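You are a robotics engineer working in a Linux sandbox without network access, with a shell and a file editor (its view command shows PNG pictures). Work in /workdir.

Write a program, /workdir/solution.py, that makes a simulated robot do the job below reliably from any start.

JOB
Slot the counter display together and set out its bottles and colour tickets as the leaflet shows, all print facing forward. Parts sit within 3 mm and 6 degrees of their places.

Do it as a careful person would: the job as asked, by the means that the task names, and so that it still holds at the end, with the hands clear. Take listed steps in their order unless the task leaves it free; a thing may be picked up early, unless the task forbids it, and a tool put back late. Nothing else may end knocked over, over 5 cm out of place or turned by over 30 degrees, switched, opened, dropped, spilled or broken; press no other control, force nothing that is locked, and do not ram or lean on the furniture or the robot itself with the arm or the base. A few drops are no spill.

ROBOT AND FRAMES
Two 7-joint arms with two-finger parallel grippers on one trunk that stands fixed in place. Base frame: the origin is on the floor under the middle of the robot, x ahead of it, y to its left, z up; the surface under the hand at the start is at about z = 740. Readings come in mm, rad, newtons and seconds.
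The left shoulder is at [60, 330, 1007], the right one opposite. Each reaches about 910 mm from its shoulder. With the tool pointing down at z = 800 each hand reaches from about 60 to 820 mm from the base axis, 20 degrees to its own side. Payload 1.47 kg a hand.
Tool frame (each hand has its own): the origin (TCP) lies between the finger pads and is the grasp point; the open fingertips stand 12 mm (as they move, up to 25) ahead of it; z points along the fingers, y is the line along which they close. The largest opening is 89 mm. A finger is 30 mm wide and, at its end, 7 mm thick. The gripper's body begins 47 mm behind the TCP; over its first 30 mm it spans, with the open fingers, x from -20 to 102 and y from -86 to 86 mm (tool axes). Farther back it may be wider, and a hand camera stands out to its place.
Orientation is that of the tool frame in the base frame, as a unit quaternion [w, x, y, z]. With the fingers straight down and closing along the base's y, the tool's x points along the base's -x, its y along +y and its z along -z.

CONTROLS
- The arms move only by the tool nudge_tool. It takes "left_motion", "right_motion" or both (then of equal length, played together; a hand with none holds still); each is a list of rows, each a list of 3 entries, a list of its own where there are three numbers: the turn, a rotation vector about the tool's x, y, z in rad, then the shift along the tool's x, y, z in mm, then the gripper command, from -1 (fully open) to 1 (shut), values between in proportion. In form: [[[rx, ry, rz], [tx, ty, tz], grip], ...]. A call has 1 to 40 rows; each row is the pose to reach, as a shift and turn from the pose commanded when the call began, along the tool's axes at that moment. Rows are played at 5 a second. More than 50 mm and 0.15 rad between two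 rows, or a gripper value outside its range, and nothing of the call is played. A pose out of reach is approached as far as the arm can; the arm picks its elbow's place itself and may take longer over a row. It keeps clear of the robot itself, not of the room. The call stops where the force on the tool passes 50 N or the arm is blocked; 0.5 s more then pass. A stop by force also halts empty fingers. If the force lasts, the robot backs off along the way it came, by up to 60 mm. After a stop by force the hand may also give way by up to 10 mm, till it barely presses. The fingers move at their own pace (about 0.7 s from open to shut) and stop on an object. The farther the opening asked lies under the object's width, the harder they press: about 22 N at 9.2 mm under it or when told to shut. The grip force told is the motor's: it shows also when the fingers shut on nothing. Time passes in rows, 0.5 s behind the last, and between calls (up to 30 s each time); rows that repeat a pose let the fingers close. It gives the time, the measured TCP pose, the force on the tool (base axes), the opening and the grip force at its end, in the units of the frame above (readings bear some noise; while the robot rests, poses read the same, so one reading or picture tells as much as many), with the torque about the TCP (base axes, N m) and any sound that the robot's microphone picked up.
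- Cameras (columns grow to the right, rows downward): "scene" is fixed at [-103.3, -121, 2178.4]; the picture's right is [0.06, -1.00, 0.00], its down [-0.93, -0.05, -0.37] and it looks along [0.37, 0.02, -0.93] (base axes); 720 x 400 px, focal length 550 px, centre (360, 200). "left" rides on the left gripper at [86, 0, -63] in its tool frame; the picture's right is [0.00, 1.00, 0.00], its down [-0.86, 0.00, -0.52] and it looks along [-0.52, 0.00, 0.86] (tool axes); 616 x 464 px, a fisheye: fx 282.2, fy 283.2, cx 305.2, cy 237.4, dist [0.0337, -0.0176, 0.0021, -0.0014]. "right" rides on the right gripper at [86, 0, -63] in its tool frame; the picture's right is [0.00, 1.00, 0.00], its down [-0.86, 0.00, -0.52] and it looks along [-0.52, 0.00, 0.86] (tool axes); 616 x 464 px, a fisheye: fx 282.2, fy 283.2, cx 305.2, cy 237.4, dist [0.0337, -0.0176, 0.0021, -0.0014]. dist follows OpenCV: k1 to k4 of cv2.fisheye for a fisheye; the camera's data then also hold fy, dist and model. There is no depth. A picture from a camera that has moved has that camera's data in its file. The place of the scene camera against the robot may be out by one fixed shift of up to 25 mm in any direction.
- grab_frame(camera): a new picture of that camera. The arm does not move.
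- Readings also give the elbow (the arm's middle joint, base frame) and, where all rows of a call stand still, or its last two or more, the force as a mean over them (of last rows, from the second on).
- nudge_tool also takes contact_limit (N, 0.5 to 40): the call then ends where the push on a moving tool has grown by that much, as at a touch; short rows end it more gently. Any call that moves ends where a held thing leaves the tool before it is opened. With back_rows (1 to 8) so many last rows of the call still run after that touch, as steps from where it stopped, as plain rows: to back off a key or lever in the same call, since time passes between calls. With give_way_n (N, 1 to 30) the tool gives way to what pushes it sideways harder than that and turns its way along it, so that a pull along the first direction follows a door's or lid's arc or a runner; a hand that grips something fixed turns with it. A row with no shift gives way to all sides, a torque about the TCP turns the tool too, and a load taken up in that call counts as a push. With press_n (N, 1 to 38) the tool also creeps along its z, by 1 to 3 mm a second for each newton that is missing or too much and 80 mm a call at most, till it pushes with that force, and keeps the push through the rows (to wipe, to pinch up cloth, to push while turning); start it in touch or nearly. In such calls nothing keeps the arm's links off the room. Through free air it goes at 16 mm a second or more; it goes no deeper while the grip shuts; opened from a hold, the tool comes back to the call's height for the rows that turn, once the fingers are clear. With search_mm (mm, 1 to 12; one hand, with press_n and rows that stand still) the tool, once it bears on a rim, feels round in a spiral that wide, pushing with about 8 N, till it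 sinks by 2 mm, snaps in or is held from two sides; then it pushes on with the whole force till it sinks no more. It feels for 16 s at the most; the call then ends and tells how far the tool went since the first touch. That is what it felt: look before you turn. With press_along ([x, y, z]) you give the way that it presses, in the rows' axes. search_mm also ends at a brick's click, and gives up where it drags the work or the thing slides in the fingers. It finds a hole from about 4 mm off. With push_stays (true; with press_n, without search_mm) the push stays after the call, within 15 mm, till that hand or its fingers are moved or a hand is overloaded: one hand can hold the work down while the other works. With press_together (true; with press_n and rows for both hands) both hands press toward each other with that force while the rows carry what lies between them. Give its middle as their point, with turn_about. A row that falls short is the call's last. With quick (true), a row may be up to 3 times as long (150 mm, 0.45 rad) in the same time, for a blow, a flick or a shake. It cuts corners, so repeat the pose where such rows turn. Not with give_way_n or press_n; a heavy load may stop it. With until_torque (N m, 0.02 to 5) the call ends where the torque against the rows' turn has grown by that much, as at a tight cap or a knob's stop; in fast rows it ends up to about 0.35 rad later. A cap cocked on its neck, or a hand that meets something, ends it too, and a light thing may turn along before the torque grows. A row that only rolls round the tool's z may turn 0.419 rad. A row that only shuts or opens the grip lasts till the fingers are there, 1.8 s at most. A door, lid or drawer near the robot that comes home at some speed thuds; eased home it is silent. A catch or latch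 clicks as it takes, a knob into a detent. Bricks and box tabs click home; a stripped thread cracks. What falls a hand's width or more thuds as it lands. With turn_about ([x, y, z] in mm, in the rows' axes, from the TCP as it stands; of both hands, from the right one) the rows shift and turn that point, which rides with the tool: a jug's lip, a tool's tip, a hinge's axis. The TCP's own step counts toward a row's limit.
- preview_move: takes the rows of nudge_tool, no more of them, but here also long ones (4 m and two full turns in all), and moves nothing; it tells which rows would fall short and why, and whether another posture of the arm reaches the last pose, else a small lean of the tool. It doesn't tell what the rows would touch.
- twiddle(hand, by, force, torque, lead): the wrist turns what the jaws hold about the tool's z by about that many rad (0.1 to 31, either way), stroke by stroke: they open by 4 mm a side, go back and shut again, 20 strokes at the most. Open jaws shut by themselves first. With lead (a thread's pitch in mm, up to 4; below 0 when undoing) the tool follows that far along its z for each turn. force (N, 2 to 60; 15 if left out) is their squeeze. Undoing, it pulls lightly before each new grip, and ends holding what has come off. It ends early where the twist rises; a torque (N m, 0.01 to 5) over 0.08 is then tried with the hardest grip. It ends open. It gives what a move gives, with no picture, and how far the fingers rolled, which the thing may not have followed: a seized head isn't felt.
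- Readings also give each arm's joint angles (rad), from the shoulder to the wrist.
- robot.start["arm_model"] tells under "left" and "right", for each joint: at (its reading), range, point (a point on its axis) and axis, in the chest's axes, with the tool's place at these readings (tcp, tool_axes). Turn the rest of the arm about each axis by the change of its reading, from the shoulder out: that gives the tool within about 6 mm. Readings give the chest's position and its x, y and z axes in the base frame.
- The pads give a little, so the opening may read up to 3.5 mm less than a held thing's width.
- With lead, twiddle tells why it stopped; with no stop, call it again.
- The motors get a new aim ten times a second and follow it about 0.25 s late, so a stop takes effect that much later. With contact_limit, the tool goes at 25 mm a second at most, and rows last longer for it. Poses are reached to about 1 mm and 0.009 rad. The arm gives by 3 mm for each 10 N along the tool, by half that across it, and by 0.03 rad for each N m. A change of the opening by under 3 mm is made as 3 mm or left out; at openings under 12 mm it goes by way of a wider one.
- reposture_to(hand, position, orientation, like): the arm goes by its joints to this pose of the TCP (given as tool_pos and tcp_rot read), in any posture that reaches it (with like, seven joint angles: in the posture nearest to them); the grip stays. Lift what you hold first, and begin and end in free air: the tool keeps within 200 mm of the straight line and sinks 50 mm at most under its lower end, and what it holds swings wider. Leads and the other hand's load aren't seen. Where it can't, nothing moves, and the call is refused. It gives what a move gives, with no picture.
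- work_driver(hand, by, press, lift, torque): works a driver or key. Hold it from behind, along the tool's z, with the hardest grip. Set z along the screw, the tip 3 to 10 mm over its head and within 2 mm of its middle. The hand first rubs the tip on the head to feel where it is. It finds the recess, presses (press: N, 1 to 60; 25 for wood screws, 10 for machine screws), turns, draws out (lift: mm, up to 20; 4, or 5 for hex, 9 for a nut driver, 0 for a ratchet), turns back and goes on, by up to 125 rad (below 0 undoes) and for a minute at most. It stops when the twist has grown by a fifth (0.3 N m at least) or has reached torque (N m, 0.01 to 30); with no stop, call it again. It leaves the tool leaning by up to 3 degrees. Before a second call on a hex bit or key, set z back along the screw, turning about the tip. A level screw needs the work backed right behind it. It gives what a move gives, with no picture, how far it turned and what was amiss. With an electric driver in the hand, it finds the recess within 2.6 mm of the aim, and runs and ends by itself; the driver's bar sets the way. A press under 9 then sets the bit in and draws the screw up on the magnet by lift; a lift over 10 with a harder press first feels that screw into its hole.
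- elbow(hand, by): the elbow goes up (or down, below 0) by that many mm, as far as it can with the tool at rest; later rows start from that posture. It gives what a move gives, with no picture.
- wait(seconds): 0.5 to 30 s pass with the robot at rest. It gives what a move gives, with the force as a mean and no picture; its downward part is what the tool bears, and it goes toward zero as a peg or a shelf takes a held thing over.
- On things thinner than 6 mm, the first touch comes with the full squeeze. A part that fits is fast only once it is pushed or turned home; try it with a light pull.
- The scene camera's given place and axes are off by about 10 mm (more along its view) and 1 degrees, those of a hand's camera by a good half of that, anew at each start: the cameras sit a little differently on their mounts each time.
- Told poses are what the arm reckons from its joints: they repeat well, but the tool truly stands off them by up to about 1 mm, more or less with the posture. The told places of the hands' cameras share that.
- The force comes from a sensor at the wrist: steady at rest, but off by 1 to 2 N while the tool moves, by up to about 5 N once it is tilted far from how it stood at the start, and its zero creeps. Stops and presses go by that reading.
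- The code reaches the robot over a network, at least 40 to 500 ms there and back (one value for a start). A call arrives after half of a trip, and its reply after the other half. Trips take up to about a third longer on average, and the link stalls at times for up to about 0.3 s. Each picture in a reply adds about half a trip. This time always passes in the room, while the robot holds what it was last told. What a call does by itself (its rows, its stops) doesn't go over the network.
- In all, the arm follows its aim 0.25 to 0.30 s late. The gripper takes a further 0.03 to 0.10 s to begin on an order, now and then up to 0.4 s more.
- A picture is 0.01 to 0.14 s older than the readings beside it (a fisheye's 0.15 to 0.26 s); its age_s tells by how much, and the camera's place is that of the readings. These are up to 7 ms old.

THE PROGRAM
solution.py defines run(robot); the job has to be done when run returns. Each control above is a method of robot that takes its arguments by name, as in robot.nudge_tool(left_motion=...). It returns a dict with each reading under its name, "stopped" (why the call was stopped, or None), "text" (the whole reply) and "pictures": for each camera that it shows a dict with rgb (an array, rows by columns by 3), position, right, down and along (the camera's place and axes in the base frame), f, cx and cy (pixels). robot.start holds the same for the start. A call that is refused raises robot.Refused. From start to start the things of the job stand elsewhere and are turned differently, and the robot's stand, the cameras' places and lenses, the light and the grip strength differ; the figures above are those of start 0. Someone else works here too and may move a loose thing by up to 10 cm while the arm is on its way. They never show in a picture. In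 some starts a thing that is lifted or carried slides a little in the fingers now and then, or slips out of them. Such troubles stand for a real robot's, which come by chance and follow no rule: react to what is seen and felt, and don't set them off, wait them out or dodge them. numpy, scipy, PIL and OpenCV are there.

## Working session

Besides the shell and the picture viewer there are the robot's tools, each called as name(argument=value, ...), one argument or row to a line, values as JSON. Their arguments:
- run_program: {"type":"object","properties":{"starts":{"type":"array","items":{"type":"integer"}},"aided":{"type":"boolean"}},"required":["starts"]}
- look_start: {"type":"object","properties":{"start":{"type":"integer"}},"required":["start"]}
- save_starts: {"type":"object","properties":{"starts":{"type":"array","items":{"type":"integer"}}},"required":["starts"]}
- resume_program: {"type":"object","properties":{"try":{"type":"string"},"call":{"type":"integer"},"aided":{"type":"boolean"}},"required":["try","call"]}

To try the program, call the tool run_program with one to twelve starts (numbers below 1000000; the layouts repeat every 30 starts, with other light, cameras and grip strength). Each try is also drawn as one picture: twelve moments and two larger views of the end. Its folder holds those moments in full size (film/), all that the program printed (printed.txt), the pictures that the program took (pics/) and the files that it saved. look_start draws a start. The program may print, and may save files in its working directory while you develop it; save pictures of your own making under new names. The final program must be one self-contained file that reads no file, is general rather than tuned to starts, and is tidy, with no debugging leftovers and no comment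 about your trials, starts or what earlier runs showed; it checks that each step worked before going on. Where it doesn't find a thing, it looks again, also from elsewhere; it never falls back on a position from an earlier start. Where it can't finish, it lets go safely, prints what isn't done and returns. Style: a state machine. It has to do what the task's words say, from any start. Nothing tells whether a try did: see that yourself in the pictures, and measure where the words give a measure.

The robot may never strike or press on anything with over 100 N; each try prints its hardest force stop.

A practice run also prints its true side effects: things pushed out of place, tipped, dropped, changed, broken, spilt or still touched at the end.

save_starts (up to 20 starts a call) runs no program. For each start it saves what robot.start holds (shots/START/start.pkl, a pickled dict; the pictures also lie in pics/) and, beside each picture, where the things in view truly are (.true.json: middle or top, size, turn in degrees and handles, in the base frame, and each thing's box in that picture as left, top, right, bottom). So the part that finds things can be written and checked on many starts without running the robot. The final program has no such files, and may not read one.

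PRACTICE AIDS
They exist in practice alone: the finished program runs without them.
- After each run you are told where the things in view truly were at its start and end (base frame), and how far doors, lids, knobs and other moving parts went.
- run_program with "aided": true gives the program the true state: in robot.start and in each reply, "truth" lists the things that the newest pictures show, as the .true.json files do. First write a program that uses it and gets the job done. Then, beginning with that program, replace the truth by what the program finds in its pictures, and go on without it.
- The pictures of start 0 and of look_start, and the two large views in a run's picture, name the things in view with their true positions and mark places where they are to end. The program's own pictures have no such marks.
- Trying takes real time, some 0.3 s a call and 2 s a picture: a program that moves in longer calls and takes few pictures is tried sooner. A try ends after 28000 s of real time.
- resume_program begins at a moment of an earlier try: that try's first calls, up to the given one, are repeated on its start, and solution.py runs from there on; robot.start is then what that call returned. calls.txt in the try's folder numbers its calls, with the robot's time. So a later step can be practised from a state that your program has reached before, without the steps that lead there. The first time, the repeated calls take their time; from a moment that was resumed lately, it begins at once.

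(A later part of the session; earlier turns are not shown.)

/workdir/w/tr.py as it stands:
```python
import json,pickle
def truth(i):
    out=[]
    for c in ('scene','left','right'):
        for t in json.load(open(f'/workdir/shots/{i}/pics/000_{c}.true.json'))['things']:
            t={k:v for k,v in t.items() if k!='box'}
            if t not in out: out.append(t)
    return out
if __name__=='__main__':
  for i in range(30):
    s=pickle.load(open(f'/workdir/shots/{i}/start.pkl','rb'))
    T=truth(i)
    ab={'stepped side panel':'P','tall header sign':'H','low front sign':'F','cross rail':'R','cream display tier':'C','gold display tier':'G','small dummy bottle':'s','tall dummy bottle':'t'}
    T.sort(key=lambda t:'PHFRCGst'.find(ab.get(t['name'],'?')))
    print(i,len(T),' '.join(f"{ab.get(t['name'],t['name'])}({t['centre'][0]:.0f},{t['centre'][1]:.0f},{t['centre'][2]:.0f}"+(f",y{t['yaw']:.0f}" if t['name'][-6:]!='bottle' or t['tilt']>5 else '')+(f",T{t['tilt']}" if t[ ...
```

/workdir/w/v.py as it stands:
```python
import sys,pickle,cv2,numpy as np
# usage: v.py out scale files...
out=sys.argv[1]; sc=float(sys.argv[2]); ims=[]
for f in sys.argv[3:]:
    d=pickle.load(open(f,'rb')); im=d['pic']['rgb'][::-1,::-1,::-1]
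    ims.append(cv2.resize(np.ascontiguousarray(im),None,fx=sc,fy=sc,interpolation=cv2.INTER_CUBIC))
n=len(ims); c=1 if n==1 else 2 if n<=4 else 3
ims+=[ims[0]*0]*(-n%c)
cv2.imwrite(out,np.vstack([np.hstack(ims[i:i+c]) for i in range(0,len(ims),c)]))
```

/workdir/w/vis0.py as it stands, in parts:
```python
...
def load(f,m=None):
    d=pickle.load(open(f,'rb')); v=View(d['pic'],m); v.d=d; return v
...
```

```bash
cd /workdir; python w/tr.py; cat runs/008_start0/solution.py
```

```text
0 16 P(552,-175,819,y-90) P(552,-221,819,y-90) H(625,285,828,y-90,T2) F(590,285,770,y-90) R(552,285,764,y-90) R(514,285,764,y-90) C(448,285,754,y-90) G(366,285,754,y-90) s(436,-205,800) s(358,-181,800) s(499,-267,800) s(334,-17,800) t(409,-408,812) t(626,-328,812) t(490,-390,812) t(348,-301,812)
1 16 P(702,-75,819,y-90) P(702,-121,819,y-90) H(775,385,828,y-90,T2) F(740,385,770,y-90) R(702,385,764,y-90) R(664,385,764,y-90) C(598,385,754,y-90) G(509,395,754,y-84) s(557,16,800) s(501,-65,800) s(564,-302,800) s(779,-312,800) t(677,-272,812) t(742,-193,812) t(563,-189,812) t(585,-412,758,y172,T91)
2 16 P(702,-175,819,y-90) P(702,-221,819,y-90) H(775,285,828,y-90,T2) F(740,285,770,y-90) R(702,285,764,y-90) R(664,285,764,y-90) C(598,285,754,y-90) G(502,365,754,y-97) s(574,-181,800) s(508,-181,800) s(615,-263,800) s(570,-415,800) t(528,-272,812) t(707,-298,812) t(471,-53,812) t(767,-415,812)
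3 16 P(652,-25,819,y-90) P(652,-71,819,y-90) H(726,435,828,y-90,T2) F(690,435,770,y-90) R(652,435,764,y-90) R(614,435,764,y-90) C(808,368,746,y89) G(466,435,754,y-90) s(524,-31,800) s(468,-77,800) s(619,-207,800) s(452,-191,800) t(706,-293,812) t(657,-132,812) t(560,-164,812) t(734,-218,812)
4 16 P(552,-75,819,y-90) P(552,-121,819,y-90) H(626,385,828,y-90,T2) F(590,385,770,y-90) R(552,385,764,y-90) R(514,385,764,y-90) C(448,385,754,y-90) G(330,394,754,y-90) s(424,-81,800) s(358,-81,800) s(329,77,800) s(317,-217,800) t(460,-296,812) t(624,-239,812) t(523,-170,812) t(609,-321,812)
5 16 P(702,-75,819,y-90) P(702,-121,819,y-90) H(775,385,828,y-90,T2) F(740,385,770,y-90) R(702,385,764,y-90) R(664,385,764,y-90) C(598,385,754,y-90) G(516,385,754,y-90) s(559,8,800) s(551,-114,800) s(747,-320,800) s(690,-160,800) t(642,-409,758,y179,T90) t(788,-228,812) t(644,-237,812) t(470,35,812)
6 16 P(602,-25,819,y-90) P(602,-71,819,y-90) H(676,435,828,y-90,T2) F(640,435,770,y-90) R(602,435,764,y-90) R(564,435,764,y-90) C(498,435,754,y-90) G(372,215,754,y-87) s(474,-31,800) s(408,-31,800) s(671,-261,800) s(505,-249,800) t(610,-227,812) t(684,-115,812) t(373,-155,812) t(407,-220,812)
7 16 P(502,-75,819,y-90) P(502,-121,819,y-90) H(575,385,828,y-90,T2) F(540,385,770,y-90) R(502,385,764,y-90) R(464,385,764,y-90) C(398,385,754,y-90) G(316,385,754,y-90) s(374,-81,800) s(308,-81,800) s(288,82,800) s(358,-193,800) t(358,-301,812) t(566,-172,812) t(296,-222,812) t(515,-261,812)
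8 16 P(652,-25,819,y-90) P(652,-71,819,y-90) H(725,435,828,y-90,T2) F(690,435,770,y-90) R(652,435,764,y-90) R(614,435,764,y-90) C(548,435,754,y-90) G(466,435,754,y-90) s(528,-49,800) s(462,-3,800) s(597,-348,756,y0,T90) s(523,-150,800) t(439,-212,812) t(655,-119,812) t(509,-231,812) t(742,-250,812)
9 16 P(502,-225,819,y-90) P(502,-271,819,y-90) H(575,235,828,y-90,T2) F(540,235,770,y-90) R(502,235,764,y-90) R(464,235,764,y-90) C(398,235,754,y-90) G(311,323,754,y95) s(374,-231,800) s(298,-276,800) s(348,-436,800) s(446,-421,800) t(564,-423,812) t(542,-343,812) t(271,-64,812) t(291,-416,812)
10 16 P(652,-25,819,y-90) P(652,-71,819,y-90) H(725,435,828,y-90,T2) F(690,435,770,y-90) R(652,435,764,y-90) R(614,435,764,y-90) C(548,435,754,y-90) G(466,435,754,y-90) s(524,-31,800) s(476,-33,800) s(472,-87,800) s(508,-258,800) t(741,-260,812) t(722,-198,812) t(593,-256,812) t(500,-192,812)
11 16 P(552,-25,819,y-90) P(552,-71,819,y-90) H(625,435,828,y-90,T2) F(590,435,770,y-90) R(552,435,764,y-90) R(514,435,764,y-90) C(448,435,754,y-90) G(366,435,754,y-90) s(366,-75,800) s(359,-5,800) s(340,69,800) s(525,-288,800) t(612,-274,812) t(616,-169,812) t(468,-233,812) t(355,-187,812)
12 16 P(552,-175,819,y-90) P(552,-221,819,y-90) H(626,285,828,y-90,T2) F(590,285,770,y-90) R(552,285,764,y-90) R(514,285,764,y-90) C(433,277,754,y-89) G(366,285,754,y-90) s(414,-222,800) s(404,8,800) s(532,-274,800) s(408,-336,800) t(482,-345,812) t(592,-293,812) t(490,-423,812) t(636,-359,812)
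13 16 P(652,-125,819,y-90) P(652,-171,819,y-90) H(725,335,828,y-90,T2) F(690,335,770,y-90) R(652,335,764,y-90) R(614,335,764,y-90) C(544,379,754,y-90) G(457,302,754,y-97) s(524,-131,800) s(458,-131,800) s(580,-382,800) s(441,-68,800) t(434,-252,812) t(650,-228,812) t(501,-333,812) t(735,-355,812)
14 16 P(602,-125,819,y-90) P(602,-171,819,y-90) H(675,335,828,y-90,T2) F(640,335,770,y-90) R(602,335,764,y-90) R(564,335,764,y-90) C(498,335,754,y-90) G(396,426,754,y-80) s(474,-131,800) s(422,-106,800) s(420,-289,800) s(499,-324,800) t(567,-321,812) t(663,-247,812) t(555,-387,812) t(680,-358,812)
15 16 P(602,-75,819,y-90) P(602,-121,819,y-90) H(675,385,828,y-90,T2) F(640,385,770,y-90) R(602,385,764,y-90) R(564,385,764,y-90) C(498,385,754,y-90) G(416,385,754,y-90) s(474,-81,800) s(408,-81,800) s(656,-334,800) s(371,51,800) t(529,-305,812) t(684,-167,812) t(432,-247,812) t(546,-164,812)
16 16 P(702,-175,819,y-90) P(702,-221,819,y-90) H(775,285,828,y-90,T2) F(740,285,770,y-90) R(702,285,764,y-90) R(664,285,764,y-90) C(598,285,754,y-90) G(482,326,754,y86) s(574,-181,800) s(508,-181,800) s(649,-337,800) s(476,-261,800) t(569,-294,812) t(787,-309,812) t(491,-322,812) t(472,-37,812)
17 16 P(552,-75,819,y-90) P(552,-121,819,y-90) H(625,385,828,y-90,T2) F(590,385,770,y-90) R(552,385,764,y-90) R(514,385,764,y-90) C(448,385,754,y-90) G(347,463,754,y98) s(424,-81,800) s(358,-81,800) s(502,-329,800) s(321,-8,800) t(629,-298,812) t(593,-231,812) t(323,-223,812) t(458,-238,812)
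18 16 P(652,-25,819,y-90) P(652,-71,819,y-90) H(725,435,828,y-90,T2) F(690,435,770,y-90) R(652,435,764,y-90) R(614,435,764,y-90) C(548,435,754,y-90) G(466,435,754,y-90) s(524,-31,800) s(458,-31,800) s(480,-205,800) s(458,-128,800) t(621,-136,812) t(692,-143,812) t(590,-228,812) t(721,-222,812)
19 16 P(552,-125,819,y-90) P(552,-171,819,y-90) H(625,335,828,y-90,T2) F(590,335,770,y-90) R(552,335,764,y-90) R(514,335,764,y-90) C(448,335,754,y-90) G(347,320,754,y-101) s(377,-114,800) s(362,-165,800) s(412,-336,800) s(369,-273,800) t(519,-476,758,y0,T90) t(554,-242,812) t(479,-269,812) t(613,-388,812)
20 16 P(602,-175,819,y-90) P(602,-221,819,y-90) H(675,285,828,y-90,T2) F(640,285,770,y-90) R(602,285,764,y-90) R(564,285,764,y-90) C(498,285,754,y-90) G(402,335,754,y95) s(455,-103,800) s(416,-229,800) s(384,-17,800) s(554,-417,800) t(477,-405,812) t(687,-306,812) t(612,-432,812) t(365,-300,812)
21 16 P(652,-75,819,y-90) P(652,-121,819,y-90) H(725,385,828,y-90,T2) F(690,385,770,y-90) R(652,385,764,y-90) R(614,385,764,y-90) C(548,385,754,y-90) G(446,409,754,y92) s(524,-81,800) s(458,-81,800) s(414,108,800) s(621,-398,756,y7,T90) t(505,-307,812) t(692,-193,812) t(675,-332,812) t(741,-294,812)
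22 16 P(602,-175,819,y-90) P(602,-221,819,y-90) H(675,285,828,y-90,T2) F(640,285,770,y-90) R(602,285,764,y-90) R(564,285,764,y-90) C(498,285,754,y-90) G(409,363,754,y99) s(474,-181,800) s(414,-162,800) s(569,-415,800) s(566,-296,800) t(682,-401,812) t(642,-293,812) t(410,-343,812) t(367,-97,812)
23 16 P(702,-75,819,y-90) P(702,-121,819,y-90) H(775,385,828,y-90,T2) F(740,385,770,y-90) R(702,385,764,y-90) R(664,385,764,y-90) C(598,385,754,y-90) G(516,385,754,y-90) s(574,-81,800) s(508,-81,800) s(523,-248,800) s(592,-306,800) t(768,-274,812) t(729,-178,812) t(640,-182,812) t(466,-225,812)
24 16 P(552,-175,819,y-90) P(552,-221,819,y-90) H(625,285,828,y-90,T2) F(590,285,770,y-90) R(552,285,764,y-90) R(514,285,764,y-90) C(448,285,754,y-90) G(366,285,754,y-90) s(426,-204,800) s(358,-181,800) s(583,-423,800) s(398,-349,800) t(639,-373,812) t(587,-310,812) t(331,-351,812) t(519,-271,812)
25 16 P(602,-125,819,y-90) P(602,-171,819,y-90) H(675,335,828,y-90,T2) F(640,335,770,y-90) R(602,335,764,y-90) R(564,335,764,y-90) C(496,357,754,y96) G(416,335,754,y-90) s(455,-110,800) s(408,-131,800) s(383,47,800) s(494,-329,800) t(415,-280,812) t(689,-265,812) t(535,-264,812) t(592,-471,758,y179,T90)
26 16 P(602,-25,819,y-90) P(602,-71,819,y-90) H(675,435,828,y-90,T2) F(640,435,770,y-90) R(602,435,764,y-90) R(564,435,764,y-90) C(498,435,754,y-90) G(416,435,754,y-90) s(474,-31,800) s(412,-4,800) s(547,-110,800) s(384,52,800) t(581,-207,812) t(690,-143,812) t(512,-284,812) t(436,-152,812)
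27 16 P(552,-125,819,y-90) P(552,-171,819,y-90) H(625,335,828,y-90,T2) F(590,335,770,y-90) R(552,335,764,y-90) R(514,335,764,y-90) C(447,373,754,y-95) G(366,335,754,y-90) s(404,-125,800) s(355,-152,800) s(636,-326,800) s(327,-99,800) t(529,-370,812) t(549,-215,812) t(456,-366,812) t(363,-296,812)
28 16 P(702,-175,819,y-90) P(702,-221,819,y-90) H(776,285,828,y-90,T2) F(740,285,770,y-90) R(702,285,764,y-90) R(664,285,764,y-90) C(621,318,754,y89) G(516,285,754,y-90) s(561,-215,800) s(508,-181,800) s(593,-364,800) s(560,-274,800) t(649,-426,812) t(723,-329,812) t(581,-424,812) t(745,-441,812)
29 16 P(502,-225,819,y-90) P(502,-271,819,y-90) H(575,235,828,y-90,T2) F(540,235,770,y-90) R(502,235,764,y-90) R(464,235,764,y-90) C(398,235,754,y-90) G(295,315,754,y-93) s(374,-231,800) s(306,-215,800) s(298,-372,800) s(377,-378,800) t(581,-417,812) t(542,-343,812) t(443,-408,812) t(355,-458,812)
import numpy as np, pickle, cv2
from scipy.spatial.transform import Rotation as Rot
def q2R(q): return Rot.from_quat([q[1],q[2],q[3],q[0]]).as_matrix()
DOWN=np.diag([-1.,1,-1])
def Rz(d): return Rot.from_euler('z',d,degrees=True).as_matrix()
def Ry(d): return Rot.from_euler('y',d,degrees=True).as_matrix()
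def Rx(d): return Rot.from_euler('x',d,degrees=True).as_matrix()
CAMP=np.array([86,0,-63.])
def G(op): return float(np.clip(1-2*op/89,-1,1))
class B:
    def __init__(s,robot):
        s.r=robot; s.last=robot.start; s.g={'left':-1,'right':-1}; s.n=0
        s.cmd={h:s.pose(h) for h in s.g}
    def pose(s,h): return np.array(s.last[h+'_tool_pos']),q2R(s.last[h+'_tcp_rot'])
    def move(s,h,p=None,R=None,g=None,step=45,hold=0,**kw):
        p0,R0=s.cmd[h]; p=p0 if p is None else np.array(p,float)
        if R is None: R=R0
        if g is not None: s.g[h]=g
        d=R0.T@(p-p0); w=Rot.from_matrix(R0.T@R).as_rotvec()
        n=int(max(1,np.ceil(np.linalg.norm(d)/step),np.ceil(np.linalg.norm(w)/0.14)))
        rows=[[list(w*k/n),list(d*k/n),s.g[h]] for k in range(1,n+1)]
        rows+=[rows[-1]]*hold
        s.last=s.r.nudge_tool(**{h+'_motion':rows},**kw)
        p1,R1=s.pose(h); s.cmd[h]=(p,R)
        if s.last['stopped'] or np.linalg.norm(p1-p)>8 or Rot.from_matrix(R1.T@R).magnitude()>.05: s.cmd[h]=(p1,R1)
        s.show(h); return s.last
    def show(s,h):
        p,R=s.cmd[h];p1,R1=s.pose(h)
        print(s.last['clock'],h,np.round(p,1),'err',np.round(p1-p,1),'rot',np.round(Rot.from_matrix(R1@R.T).as_rotvec()*1000).astype(int),s.last['stopped'],'F',s.last[h+'_wrist_force'],'T',s.last[h+'_ft_torque'],'op',s.last[h+'_opening'],s.last[h+'_finger_force'],'j7',s.last[h+'_joint angles'][6])
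    def wait(s,h,t=.5): s.last=s.r.wait(seconds=t); s.show(h)
    def shot(s,h,name):
        r=s.r.grab_frame(camera=h)
        pickle.dump({'pic':r['pictures'][h],'truth':r.get('truth'),'pose':s.pose(h) if h!='scene' else None,'last':{k:v for k,v in s.last.items() if k not in('pictures','truth')}},open(f'{name}.pkl','wb'))
        return r
    def look(s,h,cam,R,name):
        s.move(h,np.array(cam)-R@CAMP,R); s.wait(h); return s.shot(h,name)
def mv(b,h,p,R=None,**kw):
    R=b.cmd[h][1] if R is None else R
    b.cmd[h]=b.pose(h); return b.move(h,p,R,**kw)
def insert(b,h,p,R,depth,lim=4):
    p=np.array(p,float)
    for k in (30,16,9,4): mv(b,h,p+[0,0,depth+k],R,step=45 if k==30 else 7)
    r=mv(b,h,p-[0,0,1.5],R,step=2,contact_limit=lim)
    for k in range(3):
        short=r[h+'_tool_pos'][2]-p[2]; print('   short',round(short,1))
        if short<2: break
        R0=b.cmd[h][1]
        rows=[[[0,0,0],list(R0.T@np.array([np.cos(t),np.sin(t),0])*(1.*k)),b.g[h]] for t in np.linspace(0,4*np.pi,16)]+[[[0,0,0],[0,0,0],b.g[h]]]
        b.last=r=b.r.nudge_tool(**{h+'_motion':rows},press_n=3,press_along=list(R0.T@[0,0,-1.]))
        b.cmd[h]=b.pose(h); b.show(h)
def pick(b,h,p,R,op,up=60,top=1000):
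    p=np.array(p,float)
    mv(b,h,[p[0],p[1],max(top,p[2]+60)],R,g=G(op)); mv(b,h,p+[0,0,45],R,step=20);mv(b,h,p+[0,0,35],R); mv(b,h,p,R,step=5,contact_limit=6); b.move(h,g=1,hold=3)
    b.move(h,b.cmd[h][0]+[0,0,15],step=5); mv(b,h,p+[0,0,up],R); b.wait(h)
def drop(b,h,op,z=1000):
    b.move(h,g=G(op),hold=2); p=b.cmd[h][0]; b.move(h,p+[0,0,30],step=15); b.move(h,[p[0],p[1],z])
def run(robot):
    import sys
    out=sys.stdout; sys.stdout=open('log.txt','w')
    b=B(robot); h='right'; Y=Rz(90)@DOWN; OB=Rz(10)@Ry(-25)@DOWN
    b.move('left',[450,350,1100],Y)
    for y0,y1 in((-175,107),(-221,-117)):
        print('== panel')
        pick(b,h,[560,y0,830],DOWN,22); mv(b,h,[549,y1,890]); insert(b,h,[549,y1+.6,835.5],DOWN,12); drop(b,h,22)
    b.look('right',[330,-120,1000],OB,'o0')
    h='left'
    for x0,x1,z1 in((552,580.5,837),(514,520.5,801)):
        print('== rail')
        pick(b,h,[x0,300,781],Y,20,160); mv(b,h,[x1,10,941]); mv(b,h,[x1,10,z1+45]); b.shot('right',f'rail{x0}')
        insert(b,h,[x1,10,z1],Y,32); drop(b,h,20)
    print('== park')
    pick(b,h,[625,285,895],Y,30,60); mv(b,h,[514,285,955]); insert(b,h,[514,285,895],Y,10); drop(b,h,30)
    print('== sign')
    pick(b,h,[590,285,790],Y,20,160); mv(b,h,[590,-5,950]); mv(b,h,[471,-5,950]); insert(b,h,[471,-5,810],Y,32); drop(b,h,20,1020)
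    print('== header')
    pick(b,h,[514,285,895],Y,44,180); mv(b,h,[607.5,-5,1075])
    b.shot('right','head')
    insert(b,h,[607.5,-5,975],Y,68); drop(b,h,20,1080)
    mv(b,h,[448,285,1080])
    print('== cream')
    pick(b,h,[448+16.5,311,778.5],Y,24,180); mv(b,h,[503.5+16.5,21,958]); mv(b,h,[503.5+16.5,21,880]); b.shot(h,'cream'); b.shot('right','cream_o'); insert(b,h,[503.5+16.5,21,830.5],Y,18); drop(b,h,23)
    mv(b,h,[448,285,1000])
    print('== gold')
    pick(b,h,[366-18.7,311,778.5],Y,22,180); mv(b,h,[500,21,958]); mv(b,h,[500,21,905]); mv(b,h,[563.5-18.7,21,905],step=5,contact_limit=5); b.shot(h,'gold'); b.shot('right','gold_o')
    insert(b,h,[563.5-18.7,21,866.5],Y,14); b.move(h,b.cmd[h][0]-[2.5,0,0],g=G(17),hold=2); b.move(h,b.cmd[h][0]+[0,0,15],step=4,contact_limit=5); b.move(h,[500,21,900]); b.move(h,[500,21,1000])
    mv(b,h,[450,300,1050])
    b.shot('right','end')
    sys.stdout.flush(); sys.stdout=out
```

View /workdir/start0/pics/000_left.png

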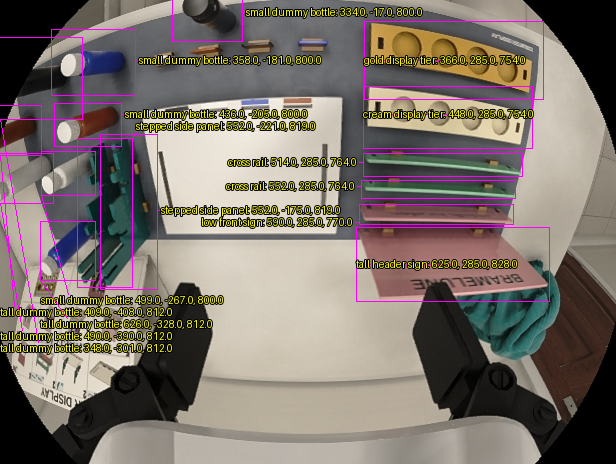

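View /workdir/start0/pics/000_scene.png

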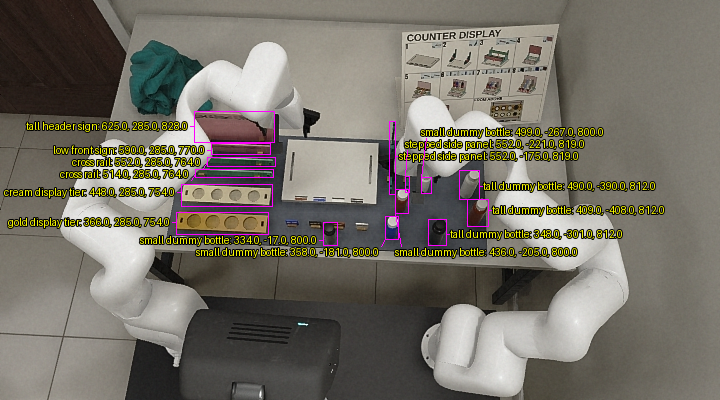

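```bash
cd /workdir; ls runs/*/ | head -150; python - <<'E'
import pickle,cv2,numpy as np
ims=[]
for i in (1,3,6,8,9,13,19,25,28):
    s=pickle.load(open(f'shots/{i}/start.pkl','rb'))
    ims.append(s['pictures']['left']['rgb'][::-1,::-1,::-1])
    print(i,s['left_tool_pos'],s['right_tool_pos'],s['left_tcp_rot'],s['right_tcp_rot'])
cv2.imwrite('w/a.png',np.vstack([np.hstack(ims[i:i+3]) for i in (0,3,6)]))
print(s['arm_model'])
print([k for k in s])
E
```

```text
runs/003_start0/:
base0.pkl
calls.txt
film
film.png
leaf0.pkl
leaf1.pkl
leaf2.pkl
panel0.pkl
pics
printed.txt
r3.pkl
rail0.pkl
sc.pkl
solution.py
tick0.pkl
tier0.pkl

runs/004_start0/:
L0.pkl
L1.pkl
L2.pkl
L3.pkl
L4.pkl
L5.pkl
L6.pkl
L7.pkl
L8.pkl
L9.pkl
R0.pkl
R1.pkl
R2.pkl
R3.pkl
R4.pkl
R5.pkl
R6.pkl
calls.txt
film
film.png
pics
printed.txt
solution.py

runs/005_start0/:
calls.txt
film
film.png
g0.pkl
g1.pkl
g2.pkl
g3.pkl
g4.pkl
log.txt
pics
printed.txt
solution.py

runs/006_start0/:
calls.txt
film
film.png
log.txt
own0.pkl
own1.pkl
pics
printed.txt
solution.py

runs/007_start0/:
calls.txt
cream.pkl
end.pkl
film
film.png
gold.pkl
head.pkl
holder.pkl
log.txt
pics
printed.txt
rail514.pkl
rail552.pkl
solution.py

runs/008_start0/:
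calls.txt
cream.pkl
cream_o.pkl
end.pkl
film
film.png
gold.pkl
gold_o.pkl
head.pkl
log.txt
o0.pkl
pics
printed.txt
rail514.pkl
rail552.pkl
solution.py

runs/009_start1/:
L.pkl
calls.txt
film
film.png
log.txt
pics
printed.txt
solution.py

runs/009_start2/:
L.pkl
calls.txt
film
film.png
log.txt
pics
printed.txt
solution.py

runs/009_start3/:
L.pkl
calls.txt
film
film.png
log.txt
pics
printed.txt
solution.py
1 [413.5, 207.9, 1022.1] [477.8, -238.2, 1008.3] [0.001, 0.001, 1.0, 0.0] [0.0, 0.0, 1.0, 0.0]
3 [389.6, 250.2, 1099.0] [452.1, -100.1, 1044.3] [0.0, 0.0, 1.0, 0.0] [0.001, 0.0, 1.0, 0.001]
6 [384.0, 258.3, 1098.7] [381.4, -87.7, 1066.5] [-0.001, 0.002, 1.0, 0.001] [0.0, 0.0, 1.0, 0.0]
8 [414.9, 204.7, 1094.8] [439.9, -143.2, 1004.7] [0.002, 0.001, 1.0, 0.001] [0.0, -0.001, 1.0, 0.0]
9 [462.6, 9.1, 1059.8] [429.2, -418.1, 1001.9] [0.0, 0.0, 1.0, 0.0] [0.0, 0.0, 1.0, 0.0]
13 [421.5, 190.7, 1064.0] [483.5, -283.7, 992.2] [0.0, 0.0, 1.0, 0.0] [0.0, 0.0, 1.0, 0.0]
19 [437.1, 151.5, 1009.2] [464.5, -225.1, 1000.6] [0.0, 0.0, 1.0, 0.0] [0.0, 0.0, 1.0, 0.0]
25 [368.8, 131.7, 1079.3] [424.6, -184.1, 1011.2] [0.0, 0.0, 1.0, 0.0] [0.0, 0.0, 1.0, 0.0]
28 [377.1, 104.6, 1093.3] [351.2, -173.1, 1096.3] [0.0, 0.0, 1.0, 0.0] [0.0, -0.001, 1.0, -0.001]
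{'left': {'at': [0.76009, -0.30072, -0.11868, 1.98409, -0.03526, 1.457, -2.49111], 'range': [[-3.05433, 3.05433], [-2.02458, 2.05949], [-3.05433, 3.05433], [-0.05236, 3.15905], [-3.05433, 3.05433], [-1.65806, 3.10669], [-3.05433, 3.05433]], 'point': [[60.0, 330.0, 0.0], [60.0, 330.0, 0.0], [-2.9, 389.8, 279.8], [37.5, 360.0, 295.3], [316.9, 150.7, 333.1], [316.9, 150.7, 333.1], [377.3, 104.7, 236.1]], 'axis': [[0.0, 0.0, -1.0], [0.689, 0.7247, 0.0], [0.2147, -0.2041, -0.9551], [0.6022, 0.7976, -0.0351], [-0.7904, 0.6018, 0.1142], [0.6058, 0.7956, 0.0], [0.0005, -0.0004, 1.0]], 'slides': [False, False, False, False, False, False, False], 'tcp': [377.2, 104.8, 86.3], 'tool_axes': [[-1.0, 0.0002, 0.0005], [0.0002, 1.0, 0.0004], [-0.0005, 0.0004, -1.0]]}, 'right': {'at': [1.09729, -0.55851, -0.43005, 2.12703, -0.22427, 1.53275, -2.40873], 'range': [[-3.05433, 3.05433], [-2.02458, 2.05949], [-3.05433, 3.05433], [-0.05236, 3.15905], [-3.05433, 3.05433], [-1.65806, 3.10669], [-3.05433, 3.05433]], 'point': [[60.0, -330.0, 0.0], [60.0, -330.0, 0.0], [-10.8, -468.2, 248.5], [27.1, -442.2, 273.8], [294.7, -223.4, 336.1], [294.7, -223.4, 336.1], [351.1, -172.6, 239.0]], 'axis': [[0.0, 0.0, 1.0], [-0.8899, 0.4561, 0.0], [-0.2417, -0.4717, 0.848], [-0.6477, 0.7292, 0.221], [0.7413, 0.6701, -0.0386], [-0.6706, 0.7418, -0.0013], [0.0005, -0.0013, -1.0]], 'slides': [False, False, False, False, False, False, False], 'tcp': [351.2, -172.8, 89.2], 'tool_axes': [[-1.0, -0.0021, -0.0005], [-0.0021, 1.0, -0.0013], [0.0005, -0.0013, -1.0]]}}
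['stopped', 'text', 'clock', 'left_tool_pos', 'left_tcp_rot', 'left_wrist_force', 'left_ft_torque', 'left_opening', 'left_finger_force', 'left_joint angles', 'left_elbow', 'right_tool_pos', 'right_tcp_rot', 'right_wrist_force', 'right_ft_torque', 'right_opening', 'right_finger_force', 'right_joint angles', 'right_elbow', 'chest position', 'chest axes', 'pictures', 'arm_model']
```

View /workdir/w/a.png

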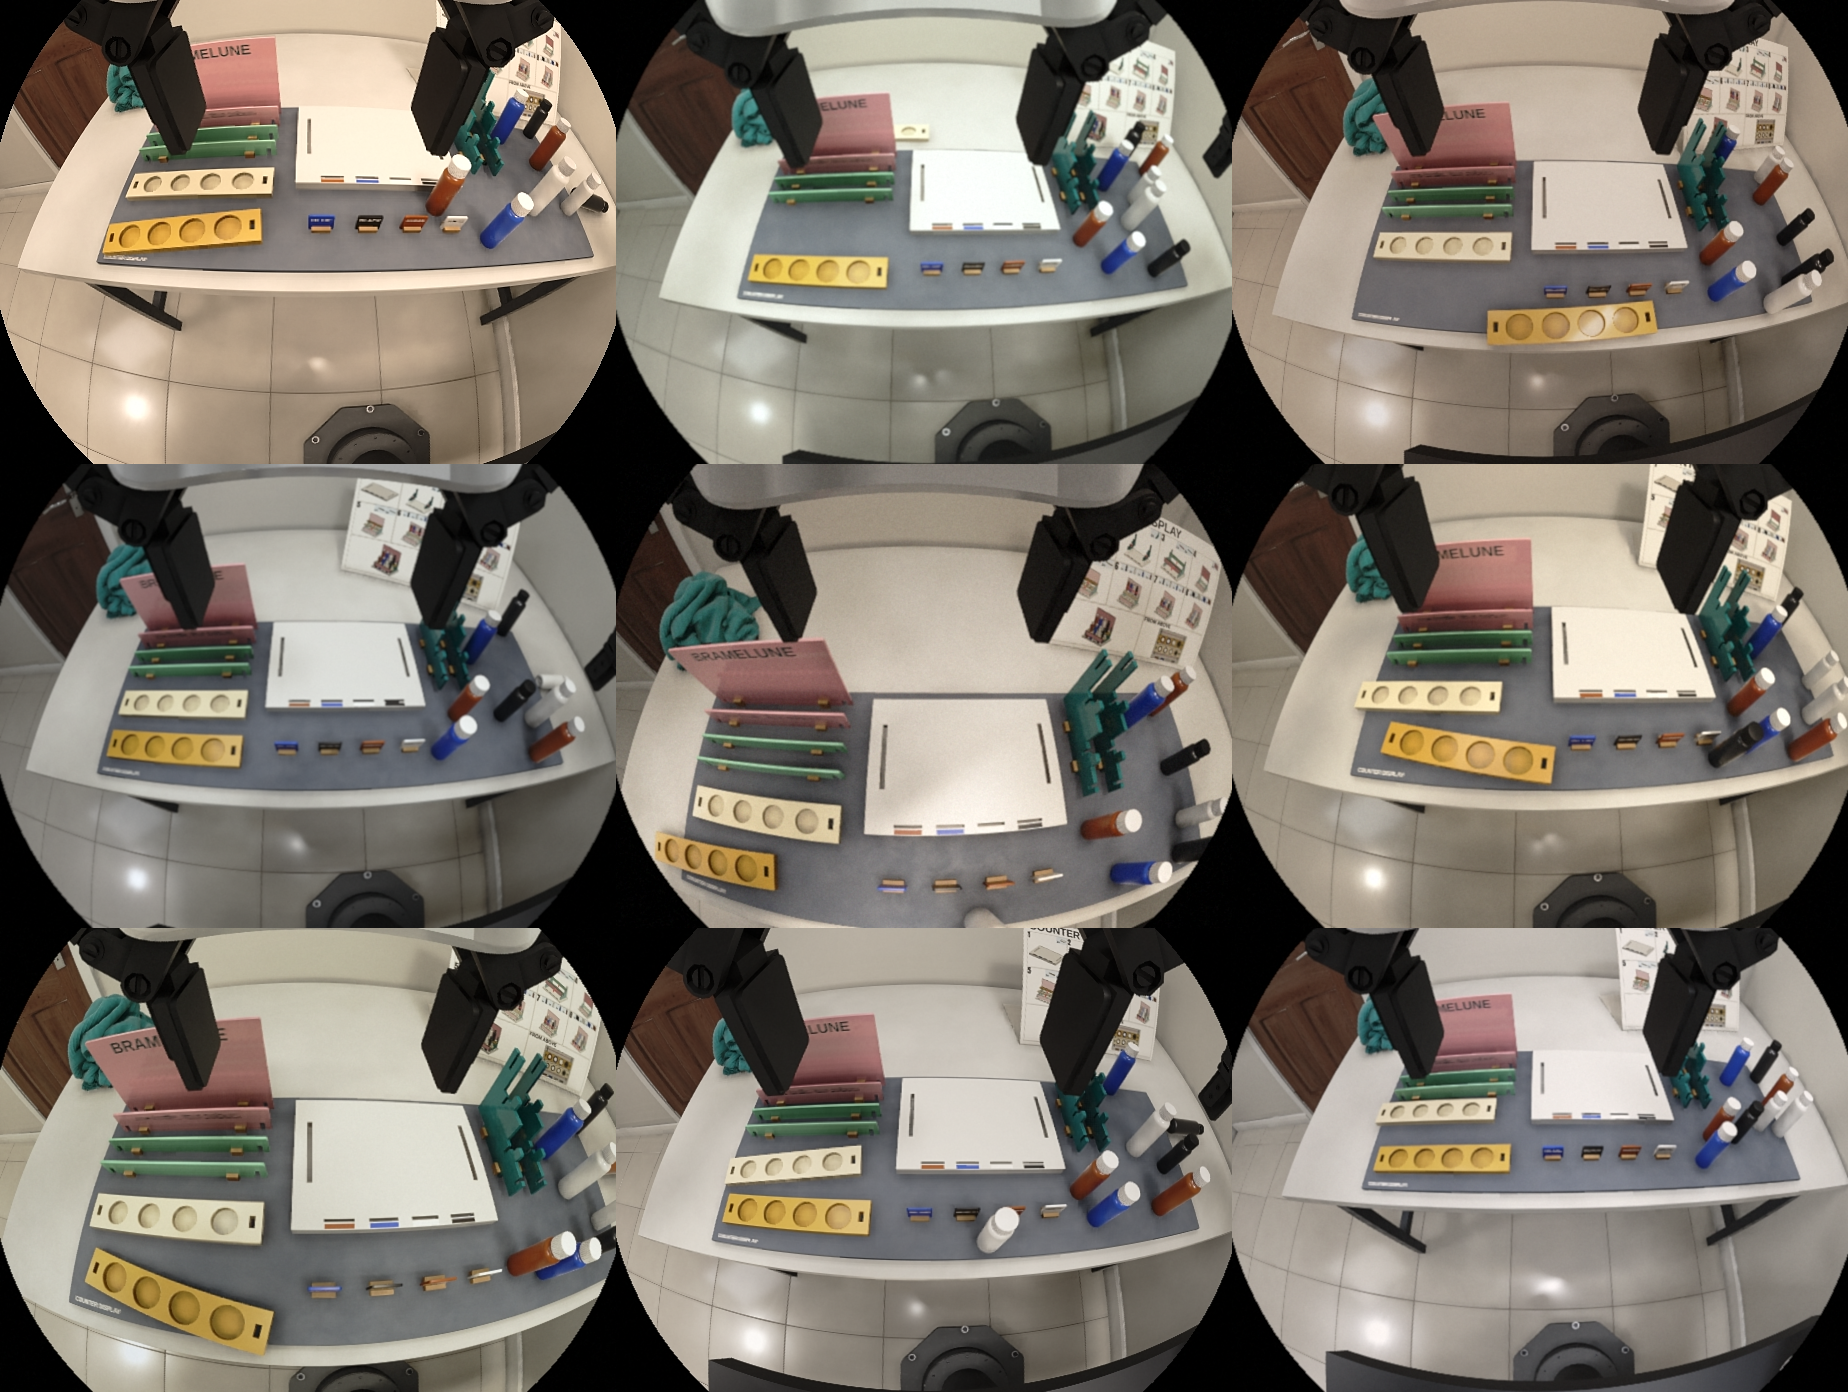

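```bash
cd /workdir/w; python v.py a.png 1.4 ../runs/003_start0/leaf1.pkl ../runs/003_start0/tick0.pkl ../runs/003_start0/r3.pkl ../runs/003_start0/panel0.pkl; python v.py b.png 1.4 ../runs/008_start0/o0.pkl ../runs/008_start0/rail514.pkl ../runs/008_start0/head.pkl ../runs/008_start0/cream.pkl
```

```text
(no output)
```

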